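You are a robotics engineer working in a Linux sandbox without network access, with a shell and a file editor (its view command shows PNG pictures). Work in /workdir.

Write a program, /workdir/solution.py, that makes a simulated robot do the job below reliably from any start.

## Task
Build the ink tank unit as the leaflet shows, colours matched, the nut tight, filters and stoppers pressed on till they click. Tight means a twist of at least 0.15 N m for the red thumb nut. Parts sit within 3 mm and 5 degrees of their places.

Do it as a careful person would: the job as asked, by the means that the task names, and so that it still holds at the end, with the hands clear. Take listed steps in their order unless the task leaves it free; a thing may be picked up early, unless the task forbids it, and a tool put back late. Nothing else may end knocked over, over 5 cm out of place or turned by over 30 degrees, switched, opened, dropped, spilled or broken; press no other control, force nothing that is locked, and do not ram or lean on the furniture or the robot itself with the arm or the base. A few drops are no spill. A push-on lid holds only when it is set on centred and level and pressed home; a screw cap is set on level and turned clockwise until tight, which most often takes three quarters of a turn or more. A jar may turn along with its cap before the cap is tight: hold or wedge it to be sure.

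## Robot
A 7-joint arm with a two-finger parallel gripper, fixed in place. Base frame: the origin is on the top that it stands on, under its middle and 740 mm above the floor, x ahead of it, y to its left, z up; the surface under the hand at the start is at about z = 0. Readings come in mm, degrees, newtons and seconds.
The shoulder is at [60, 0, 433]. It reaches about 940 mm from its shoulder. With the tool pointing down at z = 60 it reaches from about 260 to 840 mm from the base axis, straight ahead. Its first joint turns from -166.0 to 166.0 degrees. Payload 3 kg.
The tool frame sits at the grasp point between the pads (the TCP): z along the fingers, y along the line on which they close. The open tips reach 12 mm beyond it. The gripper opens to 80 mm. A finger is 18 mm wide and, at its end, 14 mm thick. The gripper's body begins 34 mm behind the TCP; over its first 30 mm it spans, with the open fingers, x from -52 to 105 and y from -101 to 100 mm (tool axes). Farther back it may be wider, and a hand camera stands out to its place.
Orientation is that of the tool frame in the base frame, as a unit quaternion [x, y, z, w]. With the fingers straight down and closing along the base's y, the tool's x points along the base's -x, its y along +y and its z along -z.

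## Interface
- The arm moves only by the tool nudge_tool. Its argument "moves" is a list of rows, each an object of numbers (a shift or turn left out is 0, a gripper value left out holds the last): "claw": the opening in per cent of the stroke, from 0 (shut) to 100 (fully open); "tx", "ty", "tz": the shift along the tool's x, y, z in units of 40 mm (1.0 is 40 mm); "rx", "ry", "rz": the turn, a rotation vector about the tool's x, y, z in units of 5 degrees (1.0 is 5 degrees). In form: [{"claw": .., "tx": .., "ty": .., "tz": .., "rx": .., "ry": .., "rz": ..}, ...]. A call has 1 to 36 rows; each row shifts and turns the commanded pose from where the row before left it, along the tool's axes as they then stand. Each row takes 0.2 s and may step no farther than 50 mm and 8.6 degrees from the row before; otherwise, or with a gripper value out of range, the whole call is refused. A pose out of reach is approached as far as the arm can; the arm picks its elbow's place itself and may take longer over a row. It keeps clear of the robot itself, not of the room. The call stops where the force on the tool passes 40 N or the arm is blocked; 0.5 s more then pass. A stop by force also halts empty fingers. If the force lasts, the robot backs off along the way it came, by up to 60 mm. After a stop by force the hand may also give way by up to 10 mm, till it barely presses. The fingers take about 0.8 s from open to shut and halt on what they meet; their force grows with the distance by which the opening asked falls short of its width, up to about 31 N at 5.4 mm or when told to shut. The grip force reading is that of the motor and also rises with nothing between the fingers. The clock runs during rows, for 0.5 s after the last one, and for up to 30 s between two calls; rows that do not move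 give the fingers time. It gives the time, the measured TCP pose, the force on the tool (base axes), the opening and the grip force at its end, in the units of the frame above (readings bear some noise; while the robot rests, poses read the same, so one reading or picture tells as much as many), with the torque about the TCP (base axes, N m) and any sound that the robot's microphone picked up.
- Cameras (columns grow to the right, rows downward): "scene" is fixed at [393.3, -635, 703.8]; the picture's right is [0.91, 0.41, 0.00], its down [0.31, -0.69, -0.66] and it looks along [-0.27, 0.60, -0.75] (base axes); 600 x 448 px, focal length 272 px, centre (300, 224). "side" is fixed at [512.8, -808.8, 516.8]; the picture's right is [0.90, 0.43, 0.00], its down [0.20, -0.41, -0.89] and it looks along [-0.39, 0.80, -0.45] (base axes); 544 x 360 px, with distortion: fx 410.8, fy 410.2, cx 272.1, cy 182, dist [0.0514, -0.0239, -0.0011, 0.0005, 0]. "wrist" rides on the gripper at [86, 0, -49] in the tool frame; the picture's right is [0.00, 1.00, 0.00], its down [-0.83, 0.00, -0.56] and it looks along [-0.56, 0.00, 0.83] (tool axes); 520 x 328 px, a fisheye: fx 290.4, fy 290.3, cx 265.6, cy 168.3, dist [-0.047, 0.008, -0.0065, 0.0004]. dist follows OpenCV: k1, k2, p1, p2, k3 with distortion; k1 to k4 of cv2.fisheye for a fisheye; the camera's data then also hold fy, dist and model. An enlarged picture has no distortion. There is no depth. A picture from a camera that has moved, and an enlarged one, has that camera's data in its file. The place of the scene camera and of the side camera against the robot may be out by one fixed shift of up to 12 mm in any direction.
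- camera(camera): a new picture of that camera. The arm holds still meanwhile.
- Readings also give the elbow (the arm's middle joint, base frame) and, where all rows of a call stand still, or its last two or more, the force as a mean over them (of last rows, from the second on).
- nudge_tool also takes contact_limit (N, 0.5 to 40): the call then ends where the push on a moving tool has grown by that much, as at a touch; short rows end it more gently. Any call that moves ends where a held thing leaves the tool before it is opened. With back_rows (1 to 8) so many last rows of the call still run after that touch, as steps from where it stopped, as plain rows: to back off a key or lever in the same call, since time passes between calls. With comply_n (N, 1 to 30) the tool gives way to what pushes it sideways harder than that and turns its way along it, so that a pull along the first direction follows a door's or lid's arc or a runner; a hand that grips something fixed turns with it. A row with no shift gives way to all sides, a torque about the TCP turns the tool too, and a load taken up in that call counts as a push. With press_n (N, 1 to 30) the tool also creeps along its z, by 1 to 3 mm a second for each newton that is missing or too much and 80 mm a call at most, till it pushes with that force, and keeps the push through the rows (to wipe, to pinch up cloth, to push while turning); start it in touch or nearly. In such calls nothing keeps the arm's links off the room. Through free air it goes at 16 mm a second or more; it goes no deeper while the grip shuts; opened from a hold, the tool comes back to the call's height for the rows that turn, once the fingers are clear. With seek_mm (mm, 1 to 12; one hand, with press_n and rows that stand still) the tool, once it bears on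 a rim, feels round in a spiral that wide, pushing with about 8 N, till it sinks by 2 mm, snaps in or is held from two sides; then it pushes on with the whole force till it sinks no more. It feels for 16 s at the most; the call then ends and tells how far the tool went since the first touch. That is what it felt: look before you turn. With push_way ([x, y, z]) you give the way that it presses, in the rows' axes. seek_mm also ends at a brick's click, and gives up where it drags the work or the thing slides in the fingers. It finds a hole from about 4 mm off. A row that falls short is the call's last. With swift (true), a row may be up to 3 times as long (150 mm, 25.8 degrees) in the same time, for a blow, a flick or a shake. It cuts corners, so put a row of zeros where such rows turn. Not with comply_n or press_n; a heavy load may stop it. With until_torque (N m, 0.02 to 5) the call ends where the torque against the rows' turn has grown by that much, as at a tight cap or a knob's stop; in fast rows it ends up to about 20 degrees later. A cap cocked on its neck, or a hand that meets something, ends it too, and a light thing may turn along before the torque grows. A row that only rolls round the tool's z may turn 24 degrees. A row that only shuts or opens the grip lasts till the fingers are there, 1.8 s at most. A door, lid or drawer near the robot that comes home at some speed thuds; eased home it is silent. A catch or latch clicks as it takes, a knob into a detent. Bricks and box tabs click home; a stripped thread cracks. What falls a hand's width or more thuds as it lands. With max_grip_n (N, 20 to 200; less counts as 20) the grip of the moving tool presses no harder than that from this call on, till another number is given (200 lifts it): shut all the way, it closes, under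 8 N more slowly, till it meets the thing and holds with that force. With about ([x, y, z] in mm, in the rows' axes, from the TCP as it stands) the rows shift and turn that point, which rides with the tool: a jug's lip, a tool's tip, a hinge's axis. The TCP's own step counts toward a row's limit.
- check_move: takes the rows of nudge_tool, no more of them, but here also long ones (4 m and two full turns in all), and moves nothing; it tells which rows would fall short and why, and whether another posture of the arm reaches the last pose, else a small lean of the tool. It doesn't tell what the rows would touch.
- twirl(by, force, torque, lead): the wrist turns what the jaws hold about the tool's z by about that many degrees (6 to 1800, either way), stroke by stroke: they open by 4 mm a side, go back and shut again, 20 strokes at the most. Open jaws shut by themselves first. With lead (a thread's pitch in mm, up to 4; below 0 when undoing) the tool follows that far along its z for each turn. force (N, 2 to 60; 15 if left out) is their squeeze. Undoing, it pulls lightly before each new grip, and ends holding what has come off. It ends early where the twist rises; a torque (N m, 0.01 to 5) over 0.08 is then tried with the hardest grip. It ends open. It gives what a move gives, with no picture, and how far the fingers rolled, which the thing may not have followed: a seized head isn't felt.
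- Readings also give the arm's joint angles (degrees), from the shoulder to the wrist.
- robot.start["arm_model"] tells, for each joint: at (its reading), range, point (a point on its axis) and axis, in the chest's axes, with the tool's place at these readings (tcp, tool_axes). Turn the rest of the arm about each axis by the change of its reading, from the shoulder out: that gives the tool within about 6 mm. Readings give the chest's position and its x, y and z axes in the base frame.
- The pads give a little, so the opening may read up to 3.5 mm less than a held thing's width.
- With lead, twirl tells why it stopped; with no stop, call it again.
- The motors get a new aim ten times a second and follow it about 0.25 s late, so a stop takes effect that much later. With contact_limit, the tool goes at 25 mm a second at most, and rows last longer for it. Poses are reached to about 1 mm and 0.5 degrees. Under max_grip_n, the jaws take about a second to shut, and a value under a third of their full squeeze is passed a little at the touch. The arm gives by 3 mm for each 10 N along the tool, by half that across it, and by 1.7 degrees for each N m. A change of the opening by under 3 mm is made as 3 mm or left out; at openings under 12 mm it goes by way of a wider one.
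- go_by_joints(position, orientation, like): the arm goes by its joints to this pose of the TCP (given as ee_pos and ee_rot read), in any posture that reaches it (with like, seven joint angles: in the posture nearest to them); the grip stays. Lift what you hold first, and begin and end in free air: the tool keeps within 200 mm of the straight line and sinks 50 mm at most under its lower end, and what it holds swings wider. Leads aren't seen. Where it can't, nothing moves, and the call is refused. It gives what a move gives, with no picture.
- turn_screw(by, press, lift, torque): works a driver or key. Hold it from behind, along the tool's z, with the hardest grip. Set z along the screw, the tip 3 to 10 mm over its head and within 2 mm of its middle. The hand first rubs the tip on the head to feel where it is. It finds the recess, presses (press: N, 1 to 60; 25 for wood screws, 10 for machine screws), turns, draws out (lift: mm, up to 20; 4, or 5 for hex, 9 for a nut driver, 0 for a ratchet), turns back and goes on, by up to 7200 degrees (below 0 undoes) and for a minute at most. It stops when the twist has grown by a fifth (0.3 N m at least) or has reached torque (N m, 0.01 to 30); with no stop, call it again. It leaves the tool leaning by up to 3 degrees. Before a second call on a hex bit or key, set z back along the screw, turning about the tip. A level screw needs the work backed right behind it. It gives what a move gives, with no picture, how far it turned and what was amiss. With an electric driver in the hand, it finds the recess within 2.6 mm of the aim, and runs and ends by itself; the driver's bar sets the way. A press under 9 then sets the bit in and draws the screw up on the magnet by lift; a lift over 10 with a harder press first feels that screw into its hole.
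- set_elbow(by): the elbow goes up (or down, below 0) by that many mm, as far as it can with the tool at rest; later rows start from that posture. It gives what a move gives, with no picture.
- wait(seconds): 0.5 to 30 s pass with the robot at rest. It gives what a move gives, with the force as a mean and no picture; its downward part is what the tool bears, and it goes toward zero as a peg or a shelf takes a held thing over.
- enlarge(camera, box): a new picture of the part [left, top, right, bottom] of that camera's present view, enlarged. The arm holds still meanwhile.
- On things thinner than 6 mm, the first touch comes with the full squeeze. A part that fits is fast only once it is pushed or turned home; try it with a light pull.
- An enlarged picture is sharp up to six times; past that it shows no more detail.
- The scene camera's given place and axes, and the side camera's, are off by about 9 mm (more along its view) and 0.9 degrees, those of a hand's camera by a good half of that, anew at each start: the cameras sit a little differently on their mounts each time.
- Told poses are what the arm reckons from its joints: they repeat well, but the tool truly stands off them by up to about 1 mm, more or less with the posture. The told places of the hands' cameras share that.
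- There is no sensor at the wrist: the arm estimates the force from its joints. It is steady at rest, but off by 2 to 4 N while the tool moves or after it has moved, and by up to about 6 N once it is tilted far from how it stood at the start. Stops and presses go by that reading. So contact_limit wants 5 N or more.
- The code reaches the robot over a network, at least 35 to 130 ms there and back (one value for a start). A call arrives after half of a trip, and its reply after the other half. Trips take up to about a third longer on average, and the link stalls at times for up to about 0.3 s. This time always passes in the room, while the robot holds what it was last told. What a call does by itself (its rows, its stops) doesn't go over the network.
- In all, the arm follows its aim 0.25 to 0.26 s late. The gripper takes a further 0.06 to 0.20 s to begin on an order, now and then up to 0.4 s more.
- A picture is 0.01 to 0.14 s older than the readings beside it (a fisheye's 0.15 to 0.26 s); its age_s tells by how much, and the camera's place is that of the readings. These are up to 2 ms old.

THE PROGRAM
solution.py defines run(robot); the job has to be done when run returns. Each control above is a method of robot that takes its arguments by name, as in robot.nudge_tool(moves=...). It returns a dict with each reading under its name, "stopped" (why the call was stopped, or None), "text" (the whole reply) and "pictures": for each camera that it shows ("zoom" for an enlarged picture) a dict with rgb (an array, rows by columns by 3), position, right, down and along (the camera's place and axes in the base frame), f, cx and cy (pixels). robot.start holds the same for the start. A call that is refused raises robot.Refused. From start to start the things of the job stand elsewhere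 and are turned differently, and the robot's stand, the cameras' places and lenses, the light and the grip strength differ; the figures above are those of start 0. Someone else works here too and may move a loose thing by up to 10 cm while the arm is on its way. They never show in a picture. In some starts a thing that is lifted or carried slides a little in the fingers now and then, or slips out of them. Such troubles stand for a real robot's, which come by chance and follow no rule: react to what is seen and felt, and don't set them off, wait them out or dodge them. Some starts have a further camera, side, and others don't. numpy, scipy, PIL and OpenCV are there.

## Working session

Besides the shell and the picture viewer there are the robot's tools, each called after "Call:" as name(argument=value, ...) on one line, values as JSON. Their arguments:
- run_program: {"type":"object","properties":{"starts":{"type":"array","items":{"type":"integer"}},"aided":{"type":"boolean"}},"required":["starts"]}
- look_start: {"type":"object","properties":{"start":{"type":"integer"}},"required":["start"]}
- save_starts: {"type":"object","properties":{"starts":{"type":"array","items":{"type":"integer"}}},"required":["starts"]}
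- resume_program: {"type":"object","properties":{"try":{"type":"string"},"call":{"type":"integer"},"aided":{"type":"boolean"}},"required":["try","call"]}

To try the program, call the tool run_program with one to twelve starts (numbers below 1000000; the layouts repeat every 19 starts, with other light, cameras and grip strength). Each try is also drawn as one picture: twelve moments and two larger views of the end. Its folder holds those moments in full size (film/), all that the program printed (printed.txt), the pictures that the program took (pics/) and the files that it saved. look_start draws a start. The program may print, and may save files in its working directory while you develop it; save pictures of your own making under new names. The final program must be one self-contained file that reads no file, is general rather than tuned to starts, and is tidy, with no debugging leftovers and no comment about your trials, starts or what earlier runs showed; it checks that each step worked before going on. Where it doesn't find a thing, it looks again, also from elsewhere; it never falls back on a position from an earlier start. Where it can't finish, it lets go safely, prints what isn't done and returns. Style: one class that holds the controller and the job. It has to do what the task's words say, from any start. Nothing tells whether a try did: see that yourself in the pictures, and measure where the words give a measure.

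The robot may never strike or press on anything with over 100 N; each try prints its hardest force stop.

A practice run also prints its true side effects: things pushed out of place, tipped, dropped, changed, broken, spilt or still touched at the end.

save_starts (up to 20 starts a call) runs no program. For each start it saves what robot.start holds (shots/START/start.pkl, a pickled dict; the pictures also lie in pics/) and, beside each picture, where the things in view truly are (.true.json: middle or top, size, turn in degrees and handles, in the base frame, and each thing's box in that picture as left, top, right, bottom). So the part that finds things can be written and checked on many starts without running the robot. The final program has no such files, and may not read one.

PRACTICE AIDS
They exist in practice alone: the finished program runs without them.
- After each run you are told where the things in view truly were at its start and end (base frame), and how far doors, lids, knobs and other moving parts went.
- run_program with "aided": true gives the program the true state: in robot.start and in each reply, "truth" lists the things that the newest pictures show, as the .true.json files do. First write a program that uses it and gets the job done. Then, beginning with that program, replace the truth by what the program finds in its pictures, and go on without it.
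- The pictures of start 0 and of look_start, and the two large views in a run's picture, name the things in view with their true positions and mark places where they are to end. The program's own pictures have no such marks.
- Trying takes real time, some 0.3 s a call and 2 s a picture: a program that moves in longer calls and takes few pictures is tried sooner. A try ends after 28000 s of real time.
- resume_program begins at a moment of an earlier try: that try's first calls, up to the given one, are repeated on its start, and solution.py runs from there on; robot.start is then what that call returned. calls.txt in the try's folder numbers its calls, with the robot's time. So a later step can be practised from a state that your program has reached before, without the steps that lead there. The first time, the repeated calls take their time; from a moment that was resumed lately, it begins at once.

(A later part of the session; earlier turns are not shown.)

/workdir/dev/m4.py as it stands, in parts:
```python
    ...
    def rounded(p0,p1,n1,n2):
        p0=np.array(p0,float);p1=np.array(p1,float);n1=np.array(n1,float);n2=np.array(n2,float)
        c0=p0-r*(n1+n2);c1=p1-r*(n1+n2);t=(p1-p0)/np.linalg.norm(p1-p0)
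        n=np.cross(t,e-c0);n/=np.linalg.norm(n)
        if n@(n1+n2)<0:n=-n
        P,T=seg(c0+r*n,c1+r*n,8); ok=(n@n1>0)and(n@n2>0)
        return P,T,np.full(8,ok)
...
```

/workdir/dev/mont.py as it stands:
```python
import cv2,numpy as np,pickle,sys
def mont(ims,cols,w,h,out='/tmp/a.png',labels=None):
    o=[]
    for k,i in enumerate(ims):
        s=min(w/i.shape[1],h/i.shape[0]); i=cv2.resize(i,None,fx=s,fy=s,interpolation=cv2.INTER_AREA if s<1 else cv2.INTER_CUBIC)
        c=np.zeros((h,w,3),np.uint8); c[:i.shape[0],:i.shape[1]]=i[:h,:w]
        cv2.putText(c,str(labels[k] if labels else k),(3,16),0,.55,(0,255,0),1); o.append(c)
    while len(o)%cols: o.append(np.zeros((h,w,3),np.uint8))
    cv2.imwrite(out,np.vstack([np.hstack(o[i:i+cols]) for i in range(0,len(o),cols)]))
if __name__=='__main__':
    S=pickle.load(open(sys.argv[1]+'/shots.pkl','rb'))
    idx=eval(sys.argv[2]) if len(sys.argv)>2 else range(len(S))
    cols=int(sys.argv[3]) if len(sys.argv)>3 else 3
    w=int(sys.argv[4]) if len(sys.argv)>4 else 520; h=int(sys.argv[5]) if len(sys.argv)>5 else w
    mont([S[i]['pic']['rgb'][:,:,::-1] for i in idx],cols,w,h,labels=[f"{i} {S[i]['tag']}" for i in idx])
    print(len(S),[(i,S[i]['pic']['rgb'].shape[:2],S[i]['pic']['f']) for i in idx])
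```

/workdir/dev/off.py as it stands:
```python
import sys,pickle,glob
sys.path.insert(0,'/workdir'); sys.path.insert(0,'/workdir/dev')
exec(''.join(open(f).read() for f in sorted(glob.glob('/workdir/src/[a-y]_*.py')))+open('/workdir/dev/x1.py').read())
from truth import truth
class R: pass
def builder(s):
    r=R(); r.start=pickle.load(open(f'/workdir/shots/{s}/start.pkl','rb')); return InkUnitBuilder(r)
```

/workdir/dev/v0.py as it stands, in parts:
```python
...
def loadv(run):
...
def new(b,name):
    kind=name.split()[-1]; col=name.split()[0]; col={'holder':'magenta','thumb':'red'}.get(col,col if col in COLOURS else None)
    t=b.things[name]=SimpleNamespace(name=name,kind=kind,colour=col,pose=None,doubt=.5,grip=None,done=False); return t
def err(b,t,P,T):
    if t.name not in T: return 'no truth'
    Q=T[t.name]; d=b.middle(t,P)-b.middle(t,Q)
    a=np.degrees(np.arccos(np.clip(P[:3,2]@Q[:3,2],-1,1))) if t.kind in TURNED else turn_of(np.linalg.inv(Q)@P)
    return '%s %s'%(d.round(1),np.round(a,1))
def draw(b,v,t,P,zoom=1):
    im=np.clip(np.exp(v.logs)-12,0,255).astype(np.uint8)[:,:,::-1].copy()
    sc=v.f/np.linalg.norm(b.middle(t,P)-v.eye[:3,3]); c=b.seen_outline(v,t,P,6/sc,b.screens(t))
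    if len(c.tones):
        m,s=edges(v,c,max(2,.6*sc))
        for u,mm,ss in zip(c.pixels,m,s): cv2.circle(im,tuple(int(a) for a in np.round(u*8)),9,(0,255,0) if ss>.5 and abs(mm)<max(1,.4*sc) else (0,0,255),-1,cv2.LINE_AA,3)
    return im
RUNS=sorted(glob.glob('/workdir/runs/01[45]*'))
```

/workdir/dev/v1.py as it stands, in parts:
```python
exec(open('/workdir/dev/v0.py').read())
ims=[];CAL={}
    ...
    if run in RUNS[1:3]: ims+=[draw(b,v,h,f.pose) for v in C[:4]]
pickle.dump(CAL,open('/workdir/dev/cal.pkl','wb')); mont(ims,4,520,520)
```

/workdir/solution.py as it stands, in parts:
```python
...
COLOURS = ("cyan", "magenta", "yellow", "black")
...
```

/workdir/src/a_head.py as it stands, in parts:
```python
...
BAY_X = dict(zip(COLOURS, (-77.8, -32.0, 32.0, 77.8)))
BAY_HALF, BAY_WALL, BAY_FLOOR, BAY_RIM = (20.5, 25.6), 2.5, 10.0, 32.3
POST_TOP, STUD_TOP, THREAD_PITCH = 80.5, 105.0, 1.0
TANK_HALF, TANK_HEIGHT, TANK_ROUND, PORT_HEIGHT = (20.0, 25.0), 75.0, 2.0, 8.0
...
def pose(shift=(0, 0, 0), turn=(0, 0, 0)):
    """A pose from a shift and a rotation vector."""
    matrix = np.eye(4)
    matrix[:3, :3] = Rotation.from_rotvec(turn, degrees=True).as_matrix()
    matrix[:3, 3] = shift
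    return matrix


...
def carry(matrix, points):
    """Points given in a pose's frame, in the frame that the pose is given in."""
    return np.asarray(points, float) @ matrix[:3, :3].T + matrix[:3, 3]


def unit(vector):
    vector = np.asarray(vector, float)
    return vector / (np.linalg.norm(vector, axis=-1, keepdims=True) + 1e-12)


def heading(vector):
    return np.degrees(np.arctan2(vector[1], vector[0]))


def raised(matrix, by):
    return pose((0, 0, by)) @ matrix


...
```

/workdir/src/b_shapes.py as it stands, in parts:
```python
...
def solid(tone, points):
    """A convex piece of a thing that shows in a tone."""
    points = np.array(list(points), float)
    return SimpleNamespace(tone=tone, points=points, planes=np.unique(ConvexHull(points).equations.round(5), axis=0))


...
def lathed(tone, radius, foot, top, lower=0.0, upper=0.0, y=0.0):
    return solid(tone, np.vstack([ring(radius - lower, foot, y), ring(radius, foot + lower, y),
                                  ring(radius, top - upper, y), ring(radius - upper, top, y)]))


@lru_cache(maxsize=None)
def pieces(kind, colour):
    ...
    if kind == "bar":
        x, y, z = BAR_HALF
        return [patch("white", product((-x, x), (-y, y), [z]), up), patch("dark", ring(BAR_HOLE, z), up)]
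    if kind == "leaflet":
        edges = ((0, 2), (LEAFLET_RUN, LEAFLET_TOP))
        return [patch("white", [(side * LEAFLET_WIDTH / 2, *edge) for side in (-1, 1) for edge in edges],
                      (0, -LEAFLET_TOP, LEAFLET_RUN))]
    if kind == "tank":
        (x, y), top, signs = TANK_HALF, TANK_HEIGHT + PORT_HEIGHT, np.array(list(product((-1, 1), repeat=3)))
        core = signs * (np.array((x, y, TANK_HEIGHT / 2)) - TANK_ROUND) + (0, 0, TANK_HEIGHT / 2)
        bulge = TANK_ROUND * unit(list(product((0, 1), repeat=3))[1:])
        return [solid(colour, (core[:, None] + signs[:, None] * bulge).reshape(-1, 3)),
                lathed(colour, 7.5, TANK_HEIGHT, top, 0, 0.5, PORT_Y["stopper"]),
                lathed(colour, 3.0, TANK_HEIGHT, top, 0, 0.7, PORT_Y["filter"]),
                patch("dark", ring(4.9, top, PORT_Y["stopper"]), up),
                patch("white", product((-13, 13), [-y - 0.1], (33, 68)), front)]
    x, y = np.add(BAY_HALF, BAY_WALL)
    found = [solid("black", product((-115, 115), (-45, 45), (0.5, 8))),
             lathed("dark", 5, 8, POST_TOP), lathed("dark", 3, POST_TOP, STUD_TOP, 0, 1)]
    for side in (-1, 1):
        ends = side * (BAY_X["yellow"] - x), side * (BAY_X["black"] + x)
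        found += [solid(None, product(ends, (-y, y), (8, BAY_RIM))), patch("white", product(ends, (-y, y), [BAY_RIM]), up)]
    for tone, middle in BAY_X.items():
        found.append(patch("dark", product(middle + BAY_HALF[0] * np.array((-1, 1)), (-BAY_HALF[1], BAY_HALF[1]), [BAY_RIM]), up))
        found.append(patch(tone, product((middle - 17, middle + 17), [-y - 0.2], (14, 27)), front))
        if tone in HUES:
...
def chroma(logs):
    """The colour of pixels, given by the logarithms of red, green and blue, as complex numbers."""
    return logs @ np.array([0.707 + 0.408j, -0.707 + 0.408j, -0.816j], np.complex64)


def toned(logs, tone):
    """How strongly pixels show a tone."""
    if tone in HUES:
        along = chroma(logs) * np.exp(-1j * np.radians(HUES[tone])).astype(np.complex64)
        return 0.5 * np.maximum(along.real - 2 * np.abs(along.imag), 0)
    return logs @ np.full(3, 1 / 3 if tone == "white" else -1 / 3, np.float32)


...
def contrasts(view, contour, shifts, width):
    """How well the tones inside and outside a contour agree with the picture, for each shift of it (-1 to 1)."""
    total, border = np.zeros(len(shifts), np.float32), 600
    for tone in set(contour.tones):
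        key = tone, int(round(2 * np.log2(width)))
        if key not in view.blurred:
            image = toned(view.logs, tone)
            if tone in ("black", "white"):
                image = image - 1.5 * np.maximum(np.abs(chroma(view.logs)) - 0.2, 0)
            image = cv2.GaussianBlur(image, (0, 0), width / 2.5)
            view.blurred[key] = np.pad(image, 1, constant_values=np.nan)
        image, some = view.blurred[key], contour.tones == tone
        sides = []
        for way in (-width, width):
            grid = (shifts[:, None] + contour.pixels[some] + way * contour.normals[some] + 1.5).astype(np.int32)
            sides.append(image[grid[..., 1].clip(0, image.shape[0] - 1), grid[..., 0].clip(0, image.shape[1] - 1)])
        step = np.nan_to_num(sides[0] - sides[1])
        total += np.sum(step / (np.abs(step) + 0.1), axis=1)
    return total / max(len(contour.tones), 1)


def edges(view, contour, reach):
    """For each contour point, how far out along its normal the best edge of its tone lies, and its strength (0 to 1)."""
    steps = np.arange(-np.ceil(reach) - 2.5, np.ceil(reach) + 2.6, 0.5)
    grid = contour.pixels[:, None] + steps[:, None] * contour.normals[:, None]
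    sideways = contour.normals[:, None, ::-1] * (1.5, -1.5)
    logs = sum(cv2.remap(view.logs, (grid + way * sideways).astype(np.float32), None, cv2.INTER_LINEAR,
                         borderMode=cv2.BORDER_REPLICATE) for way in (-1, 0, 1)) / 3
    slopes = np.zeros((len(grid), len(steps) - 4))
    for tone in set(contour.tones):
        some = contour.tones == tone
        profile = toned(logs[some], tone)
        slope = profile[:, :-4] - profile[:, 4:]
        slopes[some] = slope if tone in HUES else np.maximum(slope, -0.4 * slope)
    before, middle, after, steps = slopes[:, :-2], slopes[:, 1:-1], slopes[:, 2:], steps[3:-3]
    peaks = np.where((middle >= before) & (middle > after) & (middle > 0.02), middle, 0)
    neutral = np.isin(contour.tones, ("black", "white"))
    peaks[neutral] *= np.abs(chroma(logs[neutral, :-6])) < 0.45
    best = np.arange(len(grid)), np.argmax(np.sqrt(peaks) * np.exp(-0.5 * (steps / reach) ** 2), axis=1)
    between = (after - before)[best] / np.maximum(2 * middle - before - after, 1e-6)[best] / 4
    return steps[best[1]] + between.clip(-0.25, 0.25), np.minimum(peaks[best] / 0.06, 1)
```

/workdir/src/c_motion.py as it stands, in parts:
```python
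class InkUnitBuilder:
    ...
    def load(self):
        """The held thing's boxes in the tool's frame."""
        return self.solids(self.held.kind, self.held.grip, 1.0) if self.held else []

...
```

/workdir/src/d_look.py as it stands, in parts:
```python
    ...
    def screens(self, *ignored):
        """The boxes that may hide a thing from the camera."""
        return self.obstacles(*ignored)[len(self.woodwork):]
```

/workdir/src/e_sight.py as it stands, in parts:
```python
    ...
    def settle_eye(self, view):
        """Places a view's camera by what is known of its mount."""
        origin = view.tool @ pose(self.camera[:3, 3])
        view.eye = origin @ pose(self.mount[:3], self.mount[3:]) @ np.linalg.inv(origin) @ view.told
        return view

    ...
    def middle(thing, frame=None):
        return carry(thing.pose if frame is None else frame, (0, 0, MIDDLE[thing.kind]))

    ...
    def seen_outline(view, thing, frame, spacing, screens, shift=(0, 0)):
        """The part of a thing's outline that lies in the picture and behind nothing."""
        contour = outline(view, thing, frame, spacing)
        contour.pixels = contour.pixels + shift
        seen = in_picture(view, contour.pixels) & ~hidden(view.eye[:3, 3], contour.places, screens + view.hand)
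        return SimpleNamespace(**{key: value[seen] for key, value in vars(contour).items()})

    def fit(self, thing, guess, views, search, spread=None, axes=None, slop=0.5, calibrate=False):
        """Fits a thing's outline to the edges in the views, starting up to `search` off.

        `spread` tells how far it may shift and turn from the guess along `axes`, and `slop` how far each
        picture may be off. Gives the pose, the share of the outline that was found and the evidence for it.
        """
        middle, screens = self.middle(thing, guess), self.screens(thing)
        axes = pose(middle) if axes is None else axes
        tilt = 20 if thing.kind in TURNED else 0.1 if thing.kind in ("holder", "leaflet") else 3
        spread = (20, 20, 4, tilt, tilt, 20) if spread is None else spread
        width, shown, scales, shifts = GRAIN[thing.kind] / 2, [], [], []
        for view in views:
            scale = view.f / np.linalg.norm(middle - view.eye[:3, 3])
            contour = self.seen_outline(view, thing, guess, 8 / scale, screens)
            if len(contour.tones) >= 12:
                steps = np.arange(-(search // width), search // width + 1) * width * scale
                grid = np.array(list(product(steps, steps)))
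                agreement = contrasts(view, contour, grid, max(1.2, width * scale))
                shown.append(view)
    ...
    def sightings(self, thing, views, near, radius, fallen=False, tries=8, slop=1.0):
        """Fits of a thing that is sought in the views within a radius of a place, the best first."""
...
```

View /tmp/a.png

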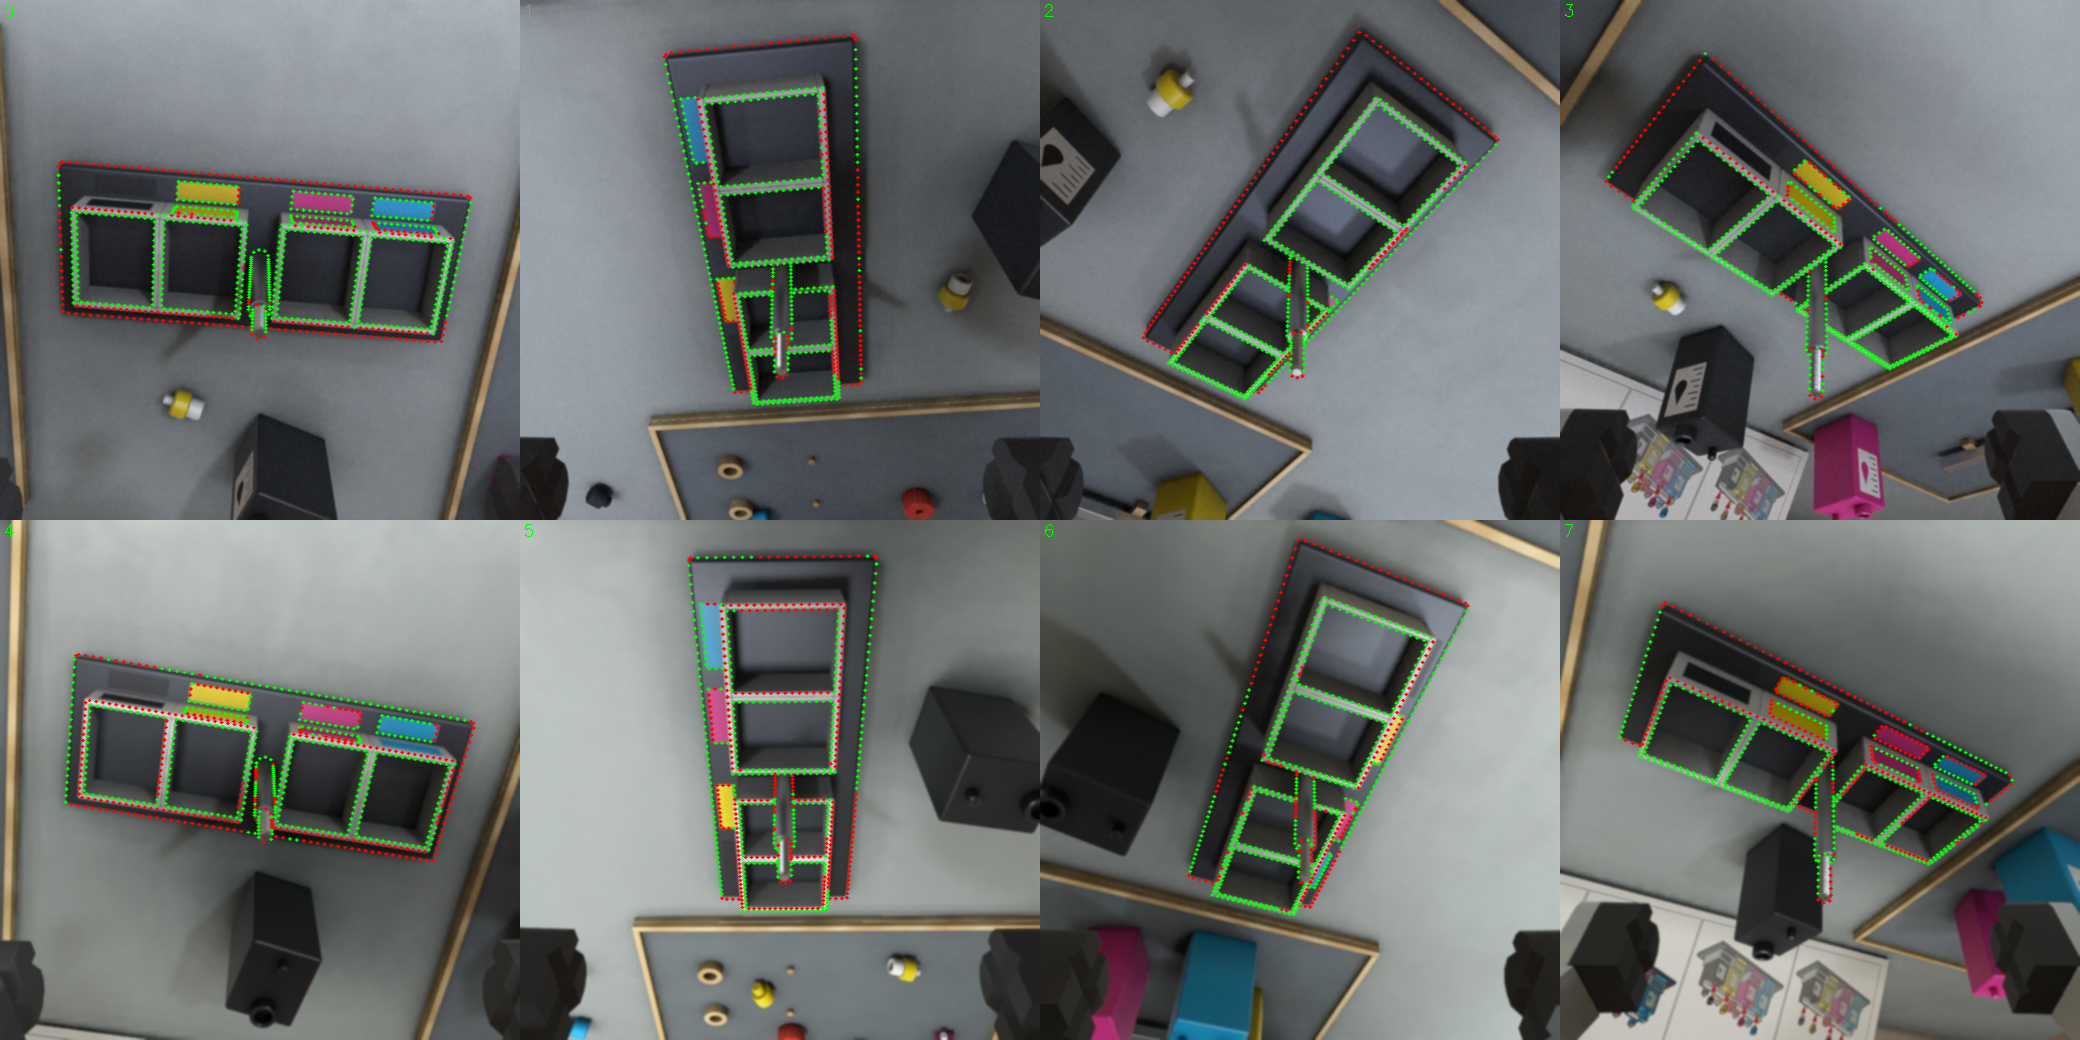

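```bash
cd /workdir; python3 - <<'E'
p='src/b_shapes.py'; s=open(p).read()
a=s.index('def edges(')
s=s[:a]+'''def edges(view, contour, reach):
    """For each contour point, how far out along its normal the best edge of its tone lies, and its strength (0 to 1)."""
    steps = np.arange(-np.ceil(reach) - 2.5, np.ceil(reach) + 2.6, 0.5)
    grid = contour.pixels[:, None] + steps[:, None] * contour.normals[:, None]
    sideways = contour.normals[:, None, ::-1] * (1.5, -1.5)
    logs = sum(cv2.remap(view.logs, (grid + way * sideways).astype(np.float32), None, cv2.INTER_LINEAR,
                         borderMode=cv2.BORDER_REPLICATE) for way in (-1, 0, 1)) / 3
    slopes, steps = np.zeros((len(grid), len(steps) - 4)), steps[2:-2]
    for tone in set(contour.tones):
        some = contour.tones == tone
        profile = toned(logs[some], tone)
        slope = profile[:, :-4] - profile[:, 4:]
        slopes[some] = slope if tone in HUES else np.maximum(slope, -0.4 * slope)
    peaks = np.where((slopes > 0.02) & (slopes >= np.roll(slopes, 1, 1)) & (slopes > np.roll(slopes, -1, 1)), slopes, 0)
    neutral = np.isin(contour.tones, ("black", "white"))
    peaks[neutral] *= np.abs(chroma(logs[neutral, :-4])) < 0.45
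    each = np.arange(len(grid))
    best = np.argmax(np.sqrt(peaks) * np.exp(-0.5 * (steps / reach) ** 2) * (np.abs(steps) <= reach), axis=1)
    changes = np.exp(logs[:, :-4]) - np.exp(logs[:, 4:])
    weights = np.maximum(np.sum(changes * changes[each, best][:, None], axis=2), 1e-6) ** 3
    weights *= np.abs(steps - steps[best, None]) <= 2.5
    return weights @ steps / weights.sum(axis=1), np.minimum(peaks[each, best] / 0.06, 1)
'''
s=s.replace("-np.ceil(reach) - 2.5, np.ceil(reach) + 2.6","-np.ceil(reach) - 3, np.ceil(reach) + 3.1").replace(", 600\n","\n").replace("total, border = ","total = ")
open(p,'w').write(s)
p='src/e_sight.py'; s=open(p).read()
s=s.replace('''        spread = (20, 20, 4, tilt, tilt, 20) if spread is None else spread
''','''        spread = (20, 20, 4, tilt, tilt, 20) if spread is None else spread
''')
open(p,'w').write(s)
E
cat > dev/v2.py <<'E'
exec(open('/workdir/dev/v0.py').read())
CAL=pickle.load(open('/workdir/dev/cal.pkl','rb')); acc={}
for run in RUNS:
    b,V,T=loadv(run); h=b.holder=new(b,'holder'); h.pose=CAL[run][1].copy(); h.pose[2,3]=.5
    C=[v for v in V if v.tag=='cal']; sp=(20,20,.3,.1,.1,20)
    f=b.fit(h,h.pose,C,15,sp,slop=1,calibrate=True); o='%s %.2f %.2f'%(run[-3:],f.share,f.strain)
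    f=b.fit(h,f.pose,C,4,sp,slop=.4,calibrate=True); print(o,'%.2f %.2f'%(f.share,f.strain),b.mount,err(b,h,f.pose,T),[round(float(b.fit(h,f.pose,[v],0,sp).share),2) for v in C])
    CAL[run]=(b.mount,f.pose)
    for v in C:
        g=b.fit(h,f.pose,[v],0,(1,1,.3,.1,.1,.3),slop=.01)
        sc=v.f/np.linalg.norm(b.middle(h,g.pose)-v.eye[:3,3]); c=b.seen_outline(v,h,g.pose,6/sc,b.screens(h)); m,s=edges(v,c,max(2,1.5*sc))
        L=carry(np.linalg.inv(g.pose),c.places); n3=(c.normals@v.eye[:3,:2].T)@g.pose[:3,:3]
        for l,n,t,mm,ss in zip(L,n3,c.tones,m/sc,s):
            if ss>.6:
                ax=np.argmax(np.abs(n[:2])); acc.setdefault((str(t),round(l[2]) if abs(l[0])>6 else 'post', 'xy'[ax],round(abs(l[ax])) if abs(l[0])>6 else 0),[]).append(mm)
for k in sorted(acc,key=str):
    if len(acc[k])>120: print(k,len(acc[k]),np.percentile(acc[k],[25,50,75]).round(2))
pickle.dump(CAL,open('/workdir/dev/cal.pkl','wb'))
E
python3 dev/v2.py
```

```text
rt0 0.58 5.70 0.67 2.57 [-3.72 -6.05  2.85 -0.55  0.24 -0.96] [0.3 1.2 1. ] [-0.   0.3  1.4] [0.76, 0.72, 0.8, 0.78, 0.51]
rt5 0.77 0.08 0.77 0.14 [ 0.96  2.38 -0.58  0.31  0.37  0.25] [ 0.5 -0.2  0.6] [ 0.2  0.1 -0.1] [0.77, 0.73, 0.72, 0.81, 0.8]
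t20 0.75 0.08 0.75 0.29 [ 0.79 -0.39 -6.92  0.24  0.01  0.28] [-0.5 -0.   0.6] [-0.1  0.1  0.1] [0.75, 0.74, 0.76, 0.74, 0.75]
t21 0.79 0.12 0.79 0.19 [ 0.16  2.07  2.82 -0.46  0.13  0.45] [-0.4 -0.2  0.7] [-0.1  0.  -0.1] [0.8, 0.75, 0.79, 0.8, 0.83]
t22 0.80 0.15 0.79 0.43 [-2.35 -3.13 -3.85  0.04  0.21 -0.12] [0.7 0.  0.7] [-0.   0.   0.2] [0.82, 0.8, 0.78, 0.77, 0.81]
t23 0.80 0.11 0.79 0.35 [ 3.27 -0.73 -3.62 -0.51 -0.09  0.17] [ 0.2 -0.3  0.5] [-0.1  0.   0.3] [0.76, 0.78, 0.8, 0.8, 0.83]
t25 0.51 4.21 0.73 0.49 [-4.19 -3.52  5.63  0.5   0.59  0.54] [-0.6 -0.3  0.9] [-0.2 -0.   0. ] [0.73, 0.72, 0.74, 0.73, 0.79]
t26 0.78 0.11 0.77 0.35 [-0.32 -3.39  2.97  0.01  0.07  0.12] [ 0.1 -0.   0.7] [-0.1 -0.  -0.1] [0.76, 0.75, 0.78, 0.78, 0.82]
t27 0.74 0.49 0.69 2.70 [ 2.83 -2.92 -2.26 -0.46  0.37  0.47] [-0.3 -0.1  0.4] [-0.1 -0.1 -0.2] [0.73, 0.7, 0.76, 0.71, 0.82]
t28 0.77 0.06 0.77 0.09 [-2.33  7.35 -4.76  0.22  0.14 -0.34] [-0.4 -0.1  0.5] [0.1 0.1 0.1] [0.74, 0.77, 0.79, 0.73, 0.82]
t29 0.26 10.42 0.64 2.25 [-4.6  -1.3  11.91 -0.02  0.37  0.56] [-0.3  0.6  0.6] [ 0.1  0.  -0.4] [0.74, 0.77, 0.78, 0.72, 0.73]
('black', 'post', 'y', 0) 239 [-0.44 -0.21 -0.01]
('black', 0, 'x', 115) 229 [-1.17 -0.88 -0.56]
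('black', 0, 'y', 45) 1521 [-0.53 -0.21  1.34]
('black', 1, 'x', 115) 138 [-1.16 -0.97 -0.73]
('black', 1, 'y', 45) 706 [-0.61 -0.31  1.35]
('black', 8, 'x', 115) 1124 [-0.63 -0.43 -0.25]
('black', 8, 'y', 45) 2404 [-0.41 -0.28 -0.18]
('cyan', 8, 'y', 31) 287 [-0.14 -0.07  0.01]
('cyan', 8, 'y', 41) 367 [-0.1  -0.05  0.07]
('dark', 'post', 'x', 0) 1589 [-0.39 -0.02  0.19]
('dark', 'post', 'y', 0) 1514 [-0.51 -0.07  0.19]
('dark', 32, 'x', 11) 436 [-0.03  0.04  0.1 ]
('dark', 32, 'x', 12) 962 [-0.02  0.05  0.11]
('dark', 32, 'x', 52) 1104 [-0.09 -0.01  0.06]
('dark', 32, 'x', 53) 430 [-0.09 -0.02  0.05]
('dark', 32, 'x', 57) 1534 [-0.1  -0.03  0.02]
('dark', 32, 'x', 98) 1565 [-0.1   0.16  0.29]
('dark', 32, 'y', 26) 4992 [-0.13 -0.05  0.01]
('magenta', 14, 'y', 28) 123 [0.1  0.15 0.18]
('magenta', 27, 'y', 28) 123 [-0.05  0.03  0.11]
('magenta', 8, 'y', 31) 286 [-0.15 -0.09  0.01]
('magenta', 8, 'y', 41) 404 [-0.08  0.    0.13]
('white', 32, 'x', 101) 1732 [-0.02  0.06  0.15]
('white', 32, 'x', 9) 1531 [-0.04  0.02  0.1 ]
('white', 32, 'y', 28) 5502 [0.28 0.45 0.59]
('yellow', 14, 'y', 28) 134 [0.07 0.13 0.28]
('yellow', 27, 'y', 28) 134 [-0.21 -0.13 -0.03]
('yellow', 8, 'y', 31) 291 [-0.11 -0.05  0.04]
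('yellow', 8, 'y', 41) 409 [-0.01  0.06  0.27]
```

```bash
cd /workdir; python3 - <<'E'
p='src/b_shapes.py'; s=open(p).read()
s=s.replace('''@lru_cache(maxsize=None)''','''def rounded(tone, half, height, radius):
    """A block with rounded edges."""
    signs = np.array(list(product((-1, 1), repeat=3)))
    core = signs * (np.array((*half, height / 2)) - radius) + (0, 0, height / 2)
    return solid(tone, (core[:, None] + signs[:, None] * radius * unit(signs[1:] > 0)).reshape(-1, 3))


@lru_cache(maxsize=None)''')
a=s.index("        (x, y), top, signs = TANK_HALF"); b=s.index("                lathed(colour, 7.5")
s=s[:a]+'''        top = TANK_HEIGHT + PORT_HEIGHT
        return [rounded(colour, TANK_HALF, TANK_HEIGHT, TANK_ROUND),
'''+s[b:]
s=s.replace('[-y - 0.1], (33, 68))','[-TANK_HALF[1] - 0.1], (33, 68))')
s=s.replace('solid("black", product((-115, 115), (-45, 45), (0.5, 8))),','rounded("black", (115, 45), 8, 1.5),')
open(p,'w').write(s)
p='src/a_head.py'; s=open(p).read()
s=s.replace("(20.5, 25.6), 2.5, 10.0, 32.3","(20.5, 25.6), (2.5, 2.9), 10.0, 32.3")
open(p,'w').write(s)
E
cat > dev/v3.py <<'E'
exec(open('/workdir/dev/v0.py').read())
CAL=pickle.load(open('/workdir/dev/cal.pkl','rb')); ims=[]
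for run in [r for r in RUNS if r[-3:] in ('rt0','t27','t29')]:
    b,V,T=loadv(run); h=b.holder=new(b,'holder'); h.pose=raised(T['holder'],.5)
    for v in [v for v in V if v.tag=='cal']:
        sc=v.f/np.linalg.norm(b.middle(h)-v.eye[:3,3]); c=b.seen_outline(v,h,h.pose,8/sc,b.screens(h))
        st=np.arange(-15,15.1,.5)*sc; g=np.array(list(product(st,st))); a=contrasts(v,c,g,1.5*sc).reshape(len(st),-1).T
        print(run[-3:],round(sc,1),a.max().round(2),(g[np.argmax(a.T)]/sc).round(1))
        ims+=[draw(b,v,h,h.pose),cv2.applyColorMap(np.clip(a*500,0,255).astype(np.uint8),cv2.COLORMAP_JET)]
mont(ims,10,200,200)
E
python3 dev/v3.py
```

```text
rt0 1.8 0.42 [ 0.  -1.5]
rt0 1.7 0.44 [ 0.5 -0.5]
rt0 1.7 0.53 [ 0.5 -1.5]
rt0 1.7 0.36 [1. 0.]
rt0 1.6 0.38 [13.  2.]
t27 1.8 0.7 [2.  3.5]
t27 1.7 0.66 [2.5 4.5]
t27 1.7 0.69 [2.  3.5]
t27 1.7 0.63 [4. 2.]
t27 1.6 0.58 [1.5 3. ]
t29 1.8 0.33 [7.  4.5]
t29 1.7 0.39 [2.5 4.5]
t29 1.7 0.24 [3.  5.5]
t29 1.7 0.4 [5.5 5. ]
t29 1.6 0.27 [-7.  3.]
```

View /tmp/a.png

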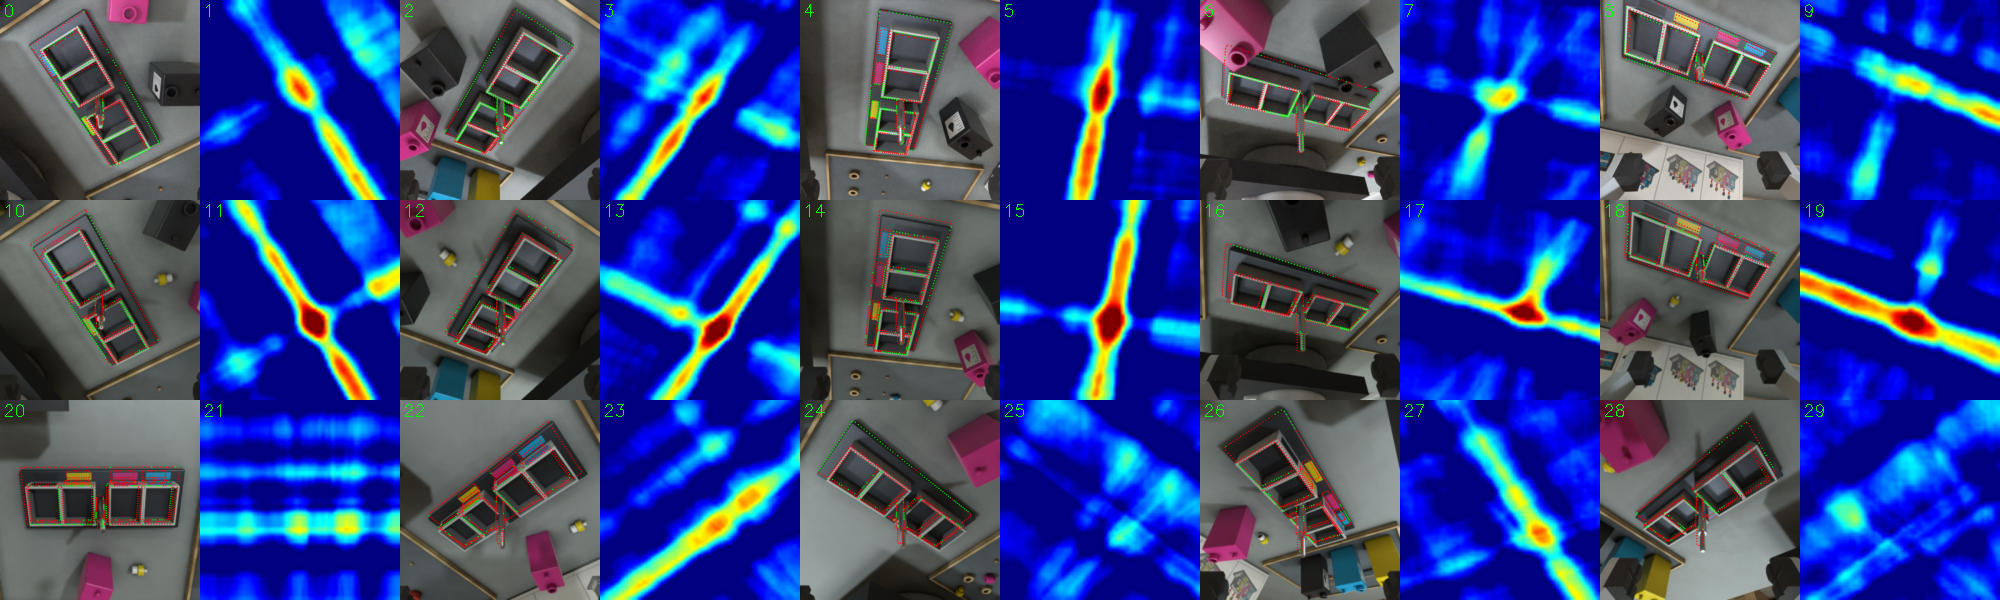

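```bash
cd /workdir; python3 - <<'E'
p='src/b_shapes.py'; s=open(p).read()
s=s.replace('''    total = np.zeros(len(shifts), np.float32)
''','''    total, weight = np.zeros(len(shifts), np.float32), 1e-6
''').replace('''        total += np.sum(step / (np.abs(step) + 0.1), axis=1)
    return total / max(len(contour.tones), 1)''','''        total += np.mean(step / (np.abs(step) + 0.1), axis=1) * np.sqrt(some.sum())
        weight += np.sqrt(some.sum())
    return total / weight''')
open(p,'w').write(s)
E
cat > dev/v1.py <<'E'
exec(open('/workdir/dev/v0.py').read())
CAL={}; sp=(20,20,.3,.1,.1,20)
for run in RUNS:
    b,V,T=loadv(run); h=b.holder=new(b,'holder'); t0=time.time(); o=run[-3:]
    for v in [v for v in V if v.tag=='ring']:
        F=b.sightings(h,[v],np.zeros(3),900,tries=3,slop=.5)
        if F and F[0].share>.6: h.pose=F[0].pose.copy(); C=[v]; break
    b.mount[2]=h.pose[2,3]-.5; h.pose[2,3]=.5
    for v in [None]+[v for v in V if v.tag=='cal']:
        old=b.mount; W=[b.settle_eye(u) for u in C+[v]*(v is not None)]
        f=b.fit(h,h.pose,W,12,sp,slop=1,calibrate=True); o+=' %.2f/%.1f'%(f.share,f.strain)
        if f.share>.6: h.pose=f.pose; C=W
        else: b.mount=old
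    f=b.fit(h,h.pose,[b.settle_eye(u) for u in C[1:]],0,sp,slop=.4,calibrate=True); print(o,'| %.2f/%.1f'%(f.share,f.strain),b.mount,err(b,h,f.pose,T),'%.1fs'%(time.time()-t0))
    CAL[run]=(b.mount,f.pose)
pickle.dump(CAL,open('/workdir/dev/cal.pkl','wb'))
E
python3 dev/v1.py
cat > dev/v4.py <<'E'
exec(open('/workdir/dev/v0.py').read())
CAL=pickle.load(open('/workdir/dev/cal.pkl','rb'))
NAMES=['leaflet']+[c+' tank' for c in COLOURS]+['thumb nut']+[c+' filter' for c in COLOURS]+[c+' stopper' for c in COLOURS]+['clamp bar']
for run in [RUNS[i] for i in eval(sys.argv[1])]:
    b,V,T=loadv(run); h=b.holder=new(b,'holder'); b.mount,h.pose=CAL[run]; [b.settle_eye(v) for v in V]; print(run[-3:])
    S=[v for v in V if v.tag=='survey']
    for n in NAMES:
        t=new(b,n); t0=time.time()
        if n=='leaflet': F=b.sightings(t,[v for v in V if v.tag=='ring'],carry(h.pose,(0,220,0)),150,tries=3)
        else: F=b.sightings(t,S,h.pose[:3,3],700)
        if F: t.pose=F[0].pose
        far=[f for f in F if np.linalg.norm(b.middle(t,f.pose)-b.middle(t))>15]
        print('  %-16s'%n,'%.1fs'%(time.time()-t0),'%.2f/%.1f v%d'%(F[0].share,F[0].evidence,F[0].views) if F else None,'next %.2f/%.1f'%(far[0].share,far[0].evidence) if far else '',err(b,t,t.pose,T) if F else '')
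E
python3 dev/v4.py [0,4]
```

```text
rt0 0.81/0.1 0.85/0.3 0.83/0.2 0.85/0.2 0.85/0.2 0.86/0.3 | 0.86/0.5 [-3.44 -1.87  3.49 -0.63 -0.03  0.39] [-0.1  0.1  1.3] [-0.  0.  0.] 3.9s
rt5 0.74/0.0 0.83/0.1 0.84/0.1 0.83/0.1 0.84/0.1 0.85/0.0 | 0.86/0.1 [ 0.98  2.5  -1.15  0.33  0.39  0.28] [ 0.4 -0.1  1.1] [-0.1  0.  -0.1] 3.0s
t20 0.72/0.0 0.82/0.1 0.84/0.1 0.84/0.1 0.84/0.1 0.84/0.1 | 0.85/0.2 [ 1.08 -0.99 -7.13  0.27 -0.06  0.03] [-0.4  0.   1.1] [-0.1  0.   0.3] 3.8s
t21 0.81/0.1 0.85/0.3 0.83/0.2 0.85/0.2 0.86/0.2 0.87/0.1 | 0.88/0.3 [ 0.18  1.95  2.48 -0.45  0.12  0.38] [-0.7 -0.2  1.1] [-0.2  0.  -0. ] 5.4s
t22 0.84/0.1 0.89/0.2 0.87/0.4 0.87/0.2 0.86/0.2 0.87/0.2 | 0.88/0.3 [-1.87 -3.6  -3.68 -0.    0.08 -0.24] [ 0.8 -0.1  1. ] [0.1 0.  0.3] 5.4s
t23 0.83/0.0 0.86/0.2 0.86/0.2 0.88/0.1 0.88/0.1 0.88/0.1 | 0.89/0.3 [ 3.68 -0.62 -3.64 -0.53 -0.21  0.23] [ 0.2 -0.3  1. ] [0.  0.  0.2] 4.0s
t25 0.74/0.1 0.80/0.4 0.80/0.1 0.82/0.3 0.82/0.2 0.83/0.1 | 0.84/0.4 [-4.43 -3.85  5.05  0.54  0.64  0.36] [-0.9 -0.3  1.4] [-0.2 -0.   0.2] 8.3s
t26 0.78/0.1 0.82/0.1 0.81/0.2 0.83/0.2 0.83/0.2 0.85/0.2 | 0.86/0.4 [-0.3  -3.77  2.78  0.    0.05 -0.02] [-0.  -0.1  1. ] [-0.1 -0.   0. ] 3.4s
t27 0.76/0.0 0.79/0.4 0.80/0.4 0.82/0.3 0.81/0.7 0.81/1.2 | 0.79/2.6 [ 2.59 -3.27 -2.5  -0.46  0.41  0.36] [-0.6 -0.2  0.6] [-0.2 -0.1 -0. ] 4.1s
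t28 0.78/0.0 0.84/0.2 0.85/0.0 0.86/0.0 0.85/0.1 0.86/0.1 | 0.86/0.2 [-2.27  8.11 -4.57  0.16  0.11  0.02] [-0.3 -0.2  0.5] [ 0.1  0.  -0.3] 2.5s
rt0
  leaflet          1.0s 0.62/2.6 v4 next 0.37/-1.1 [-3.   5.8  8.8] [-0.   0.   1.2]
  cyan tank        0.6s 0.60/2.0 v3 next 0.08/-3.9 [ 1.  -1.4 -2.7] [0.2 0.1 1. ]
  magenta tank     0.6s 0.62/1.8 v2 next 0.12/-2.9 [-3.5  0.1 -2.2] [0.1 0.6 0.8]
  yellow tank      0.7s 0.58/1.6 v4 next 0.15/-4.1 [ 2.1 -2.4 -1.2] [ 0.4 -0.1  0.6]
  black tank       5.7s 0.63/2.2 v2 next 0.42/-0.2 [ 0.9 -0.5 -0.9] [ 0.3 -0.1  1.2]
  thumb nut        0.1s 0.58/1.0 v3  [ 0.7  4.3 -0.1] 4.7
  cyan filter      0.4s 0.57/0.7 v2 next 0.00/-0.0 [-0.6  2.5 -1.2] 90.4
  magenta filter   0.3s 0.58/0.9 v2 next 0.00/-0.0 [0.2 5.8 0.1] 92.5
  yellow filter    0.4s 0.53/0.6 v2 next 0.00/-0.0 [-0.9  2.1 -0.2] 89.7
  black filter     6.3s 0.74/2.1 v2 next 0.00/-0.0 [-0.4  3.  -1. ] 88.9
  cyan stopper     0.3s 0.00/-0.0 v0 next 0.00/-0.0 [0.6 4.  3.8] 90.0
  magenta stopper  0.2s 0.68/1.0 v1 next 0.00/-0.0 [-1.4  0.5  2.6] 3.2
  yellow stopper   0.3s 0.61/0.7 v1 next 0.00/-0.0 [-3.2  1.5  2.5] 3.1
  black stopper    5.3s 0.60/0.9 v2 next 0.00/-0.0 [2.4 1.6 0.8] 4.9
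  clamp bar        10.8s 0.74/4.6 v4 next 0.44/-0.2 [-3.4  0.3 -3.7] [ 0.2 -0.2  1.1]
t22
  leaflet          0.9s 0.84/5.5 v3 next 0.15/-2.4 [ 1.  -0.  -0.9] [-0.1  0.1  0.2]
  cyan tank        0.8s 0.83/5.4 v4 next 0.10/-3.6 [ 0.9 -0.6 -1.6] [-0.2  0.  -0.2]
  magenta tank     0.5s 0.86/4.9 v2 next 0.23/-2.8 [ 1.1 -1.  -1.9] [-0.1  0.3 -0.2]
  yellow tank      0.6s 0.87/4.7 v3 next 0.17/-3.3 [ 0.7 -0.8 -1.6] [ 0.3  0.  -0.1]
  black tank       6.0s 0.83/4.5 v2 next 0.47/0.3 [-0.  -0.8  0.6] [-0.2  0.1 -0.1]
  thumb nut        0.1s 0.87/3.1 v2  [ 0.3  0.5 -0.1] 2.5
  cyan filter      0.4s 0.60/1.1 v2 next 0.00/-0.0 [ 0.  -0.2 -0.5] 89.6
  magenta filter   0.4s 0.61/1.2 v2 next 0.00/-0.0 [ 1.   0.5 -0.6] 89.9
  yellow filter    0.4s 0.62/1.1 v2 next 0.00/-0.0 [-1.1 -0.1 -0.5] 89.6
  black filter     6.3s 0.76/2.2 v2 next 0.52/0.4 [ 0.4 -0.2 -1.5] 89.6
  cyan stopper     0.3s 0.00/-0.0 v0 next 0.00/-0.0 [4.3 2.2 6.2] 90.0
  magenta stopper  0.3s 0.71/1.4 v2 next 0.00/-0.0 [ 1.1 -1.6 -1.6] 90.2
  yellow stopper   0.3s 0.00/-0.0 v0 next 0.00/-0.0 [1.3 2.4 6.3] 90.0
  black stopper    5.3s 0.76/1.7 v2 next 0.00/-0.0 [ 2.   1.7 -1.4] 90.6
  clamp bar        10.8s 0.91/7.5 v4 next 0.78/2.8 [ 0.7 -0.6 -2.8] [ 0.8 -0.1  0.1]Traceback (most recent call last):
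  File "/workdir/dev/v1.py", line 8, in <module>
    b.mount[2]=h.pose[2,3]-.5; h.pose[2,3]=.5
               ~~~~~~^^^^^
TypeError: 'NoneType' object is not subscriptable
```

```bash
cd /workdir; sed -i 's/F\[0\].share>.6: h.pose/F[0].share>.5: h.pose/' dev/v1.py; python3 dev/v1.py | tail -1; cat > dev/v5.py <<'E'
exec(open('/workdir/dev/v0.py').read())
CAL=pickle.load(open('/workdir/dev/cal.pkl','rb'))
for run in [RUNS[i] for i in (0,8)]:
    b,V,T=loadv(run); h=b.holder=new(b,'holder'); b.mount,h.pose=CAL[run]; [b.settle_eye(v) for v in V]
    print([t for t in V[-1].truth][:1])
    for i,v in enumerate(V):
        if v.tag not in ('ring','cal','survey'): continue
        o=[]
        for n in ('holder','cyan tank','magenta tank','thumb nut'):
            t=new(b,n); f=b.fit(t,raised(T[n],.5),[v],8,(20,20,.1,.1,.1,3),slop=.1)
            if f.share>.55: o.append('%s %.2f %s'%(n[:4],f.share,(f.pose-T[n])[:2,3].round(1)))
            del b.things[n]
        print(i,v.tag,v.tool[:3,3].round(),'yaw %.0f'%heading(-v.tool[:,0]),'lean %.0f'%np.degrees(np.arccos(-v.tool[2,2])),o)
E
python3 dev/v5.py
```

```text
t29 0.70/0.1 0.82/0.1 0.83/0.2 0.84/0.1 0.83/0.0 0.83/0.0 | 0.84/0.2 [-4.62 -3.28 11.24 -0.01  0.31 -0.01] [-0.2  0.1  1.4] [-0.   0.   0.2] 4.4s
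[{'name': 'ink tank holder', 'centre': [266.0, 50.0, 53.0], 'size': [230.0, 90.0, 105.0], 'yaw': -90.0, 'tilt': 0, 'foot_top_z': [0.0, 105.0]}]
0 ring [310.   5. 430.] yaw 1 lean 10 ['hold 0.75 [0.9 0.7]', 'cyan 0.78 [1.  0.2]', 'mage 0.87 [0.2 0.1]', 'thum 0.79 [0.9 1.3]']
1 ring [310.  -0. 430.] yaw 0 lean 10 ['hold 0.75 [0.7 0.2]', 'cyan 0.80 [ 0.8 -0.4]', 'mage 0.86 [-0.  -0.4]', 'thum 0.81 [0.7 0.8]']
2 ring [219. 219. 430.] yaw 45 lean 10 ['hold 0.78 [0.7 0.2]', 'cyan 0.67 [0.3 0.5]', 'mage 0.73 [-0.4  0.1]']
3 ring [ 219. -219.  430.] yaw -45 lean 10 ['hold 0.78 [0.9 0.4]', 'thum 0.76 [0.7 0.5]']
4 cal [288.  88. 262.] yaw -120 lean 14 ['hold 0.86 [0.2 0.3]', 'mage 0.84 [-0.4  0.2]']
5 cal [308. -24. 219.] yaw 120 lean 0 ['hold 0.80 [-0.3  0.8]', 'cyan 0.84 [ 0.3 -0.7]', 'mage 0.83 [-0.6 -0.5]']
6 cal [251. 133. 219.] yaw -80 lean 0 ['hold 0.87 [ 0.2 -0.5]', 'mage 0.82 [-0.7 -0.2]']
7 cal [350.  81. 173.] yaw -160 lean 10 ['hold 0.82 [-0.5  0.1]', 'mage 0.81 [-0.5 -0. ]']
8 cal [295.  60. 184.] yaw 20 lean 0 ['hold 0.80 [0.3 0.1]', 'cyan 0.81 [ 0.2 -0.3]', 'mage 0.86 [-0.6 -0.4]']
9 survey [156. 501. 346.] yaw -140 lean 14 []
10 survey [429. 478. 346.] yaw -160 lean 14 ['cyan 0.77 [0.8 1.2]']
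11 survey [470. 153. 346.] yaw 160 lean 14 ['hold 0.74 [0.3 0.4]', 'cyan 0.79 [ 1.  -0.2]', 'mage 0.70 [0.1 0.2]']
12 survey [ 98. 190. 355.] yaw 80 lean 29 ['hold 0.84 [1.1 0.2]', 'cyan 0.77 [0.3 0.2]']
13 survey [406. -80. 355.] yaw -0 lean 29 ['hold 0.79 [0.5 0.4]', 'mage 0.82 [-0.  -0.4]']
14 survey [ 367. -352.  355.] yaw -20 lean 29 ['thum 0.83 [0.8 0.1]']
15 survey [ 102. -359.  355.] yaw -60 lean 29 ['thum 0.69 [-0.   0.1]']
[{'name': 'ink tank holder', 'centre': [266.0, 50.0, 53.0], 'size': [230.0, 90.0, 105.0], 'yaw': -90.0, 'tilt': 0, 'foot_top_z': [0.0, 105.0]}]
0 ring [ 352. -142.  390.] yaw -22 lean 14 ['hold 0.72 [3.2 0.4]', 'mage 0.64 [2.3 0.4]', 'thum 0.78 [3.  1.6]']
1 ring [380.   0. 390.] yaw -0 lean 14 ['hold 0.73 [2.8 2. ]', 'cyan 0.73 [3. 1.]', 'mage 0.63 [1.5 2.7]', 'thum 0.77 [2.5 4.7]']
2 ring [ 268. -269.  390.] yaw -45 lean 14 ['hold 0.80 [ 3.7 -1. ]', 'mage 0.69 [ 2.7 -0.7]', 'thum 0.79 [ 3.  -0.3]']
3 ring [268. 268. 390.] yaw 45 lean 14 ['hold 0.76 [-0.1  4.2]', 'cyan 0.66 [0.6 3. ]']
4 cal [288.  88. 262.] yaw -120 lean 14 ['hold 0.82 [-0.3  0.1]', 'mage 0.78 [-1.   1.4]']
5 cal [308. -23. 220.] yaw 120 lean 0 ['hold 0.81 [-1.2  1.4]', 'cyan 0.87 [-0.3  0.2]', 'mage 0.83 [-1.7  0.6]']
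6 cal [252. 133. 220.] yaw -80 lean 0 ['hold 0.86 [-0.5 -0.4]', 'mage 0.70 [-2.4  1.6]']
7 cal [351.  80. 173.] yaw -160 lean 10 ['hold 0.82 [ 0.7 -0.8]', 'mage 0.85 [0.3 0.2]']
8 cal [295.  61. 185.] yaw 20 lean 0 ['hold 0.92 [-0.4 -0.6]', 'cyan 0.78 [-0.7 -2.1]', 'mage 0.73 [-3.   0.6]']
9 survey [156. 501. 346.] yaw -140 lean 14 []
10 survey [428. 477. 347.] yaw -160 lean 14 ['cyan 0.76 [1.7 1.4]']
11 survey [469. 154. 346.] yaw 160 lean 14 ['hold 0.68 [1.  0.6]', 'cyan 0.77 [ 1.3 -0.4]', 'mage 0.80 [0.2 0.9]']
12 survey [ 98. 192. 354.] yaw 80 lean 29 ['hold 0.79 [-2.7  2.4]', 'cyan 0.70 [-2.8  1.2]']
13 survey [407. -79. 355.] yaw 0 lean 29 ['hold 0.75 [2.4 1.2]', 'mage 0.72 [1.4 1.8]', 'thum 0.70 [2.1 3.6]']
14 survey [ 367. -353.  354.] yaw -20 lean 29 ['thum 0.81 [ 2.1 -0. ]']
15 survey [ 102. -360.  355.] yaw -60 lean 29 ['thum 0.79 [ 1.9 -1.3]']
```

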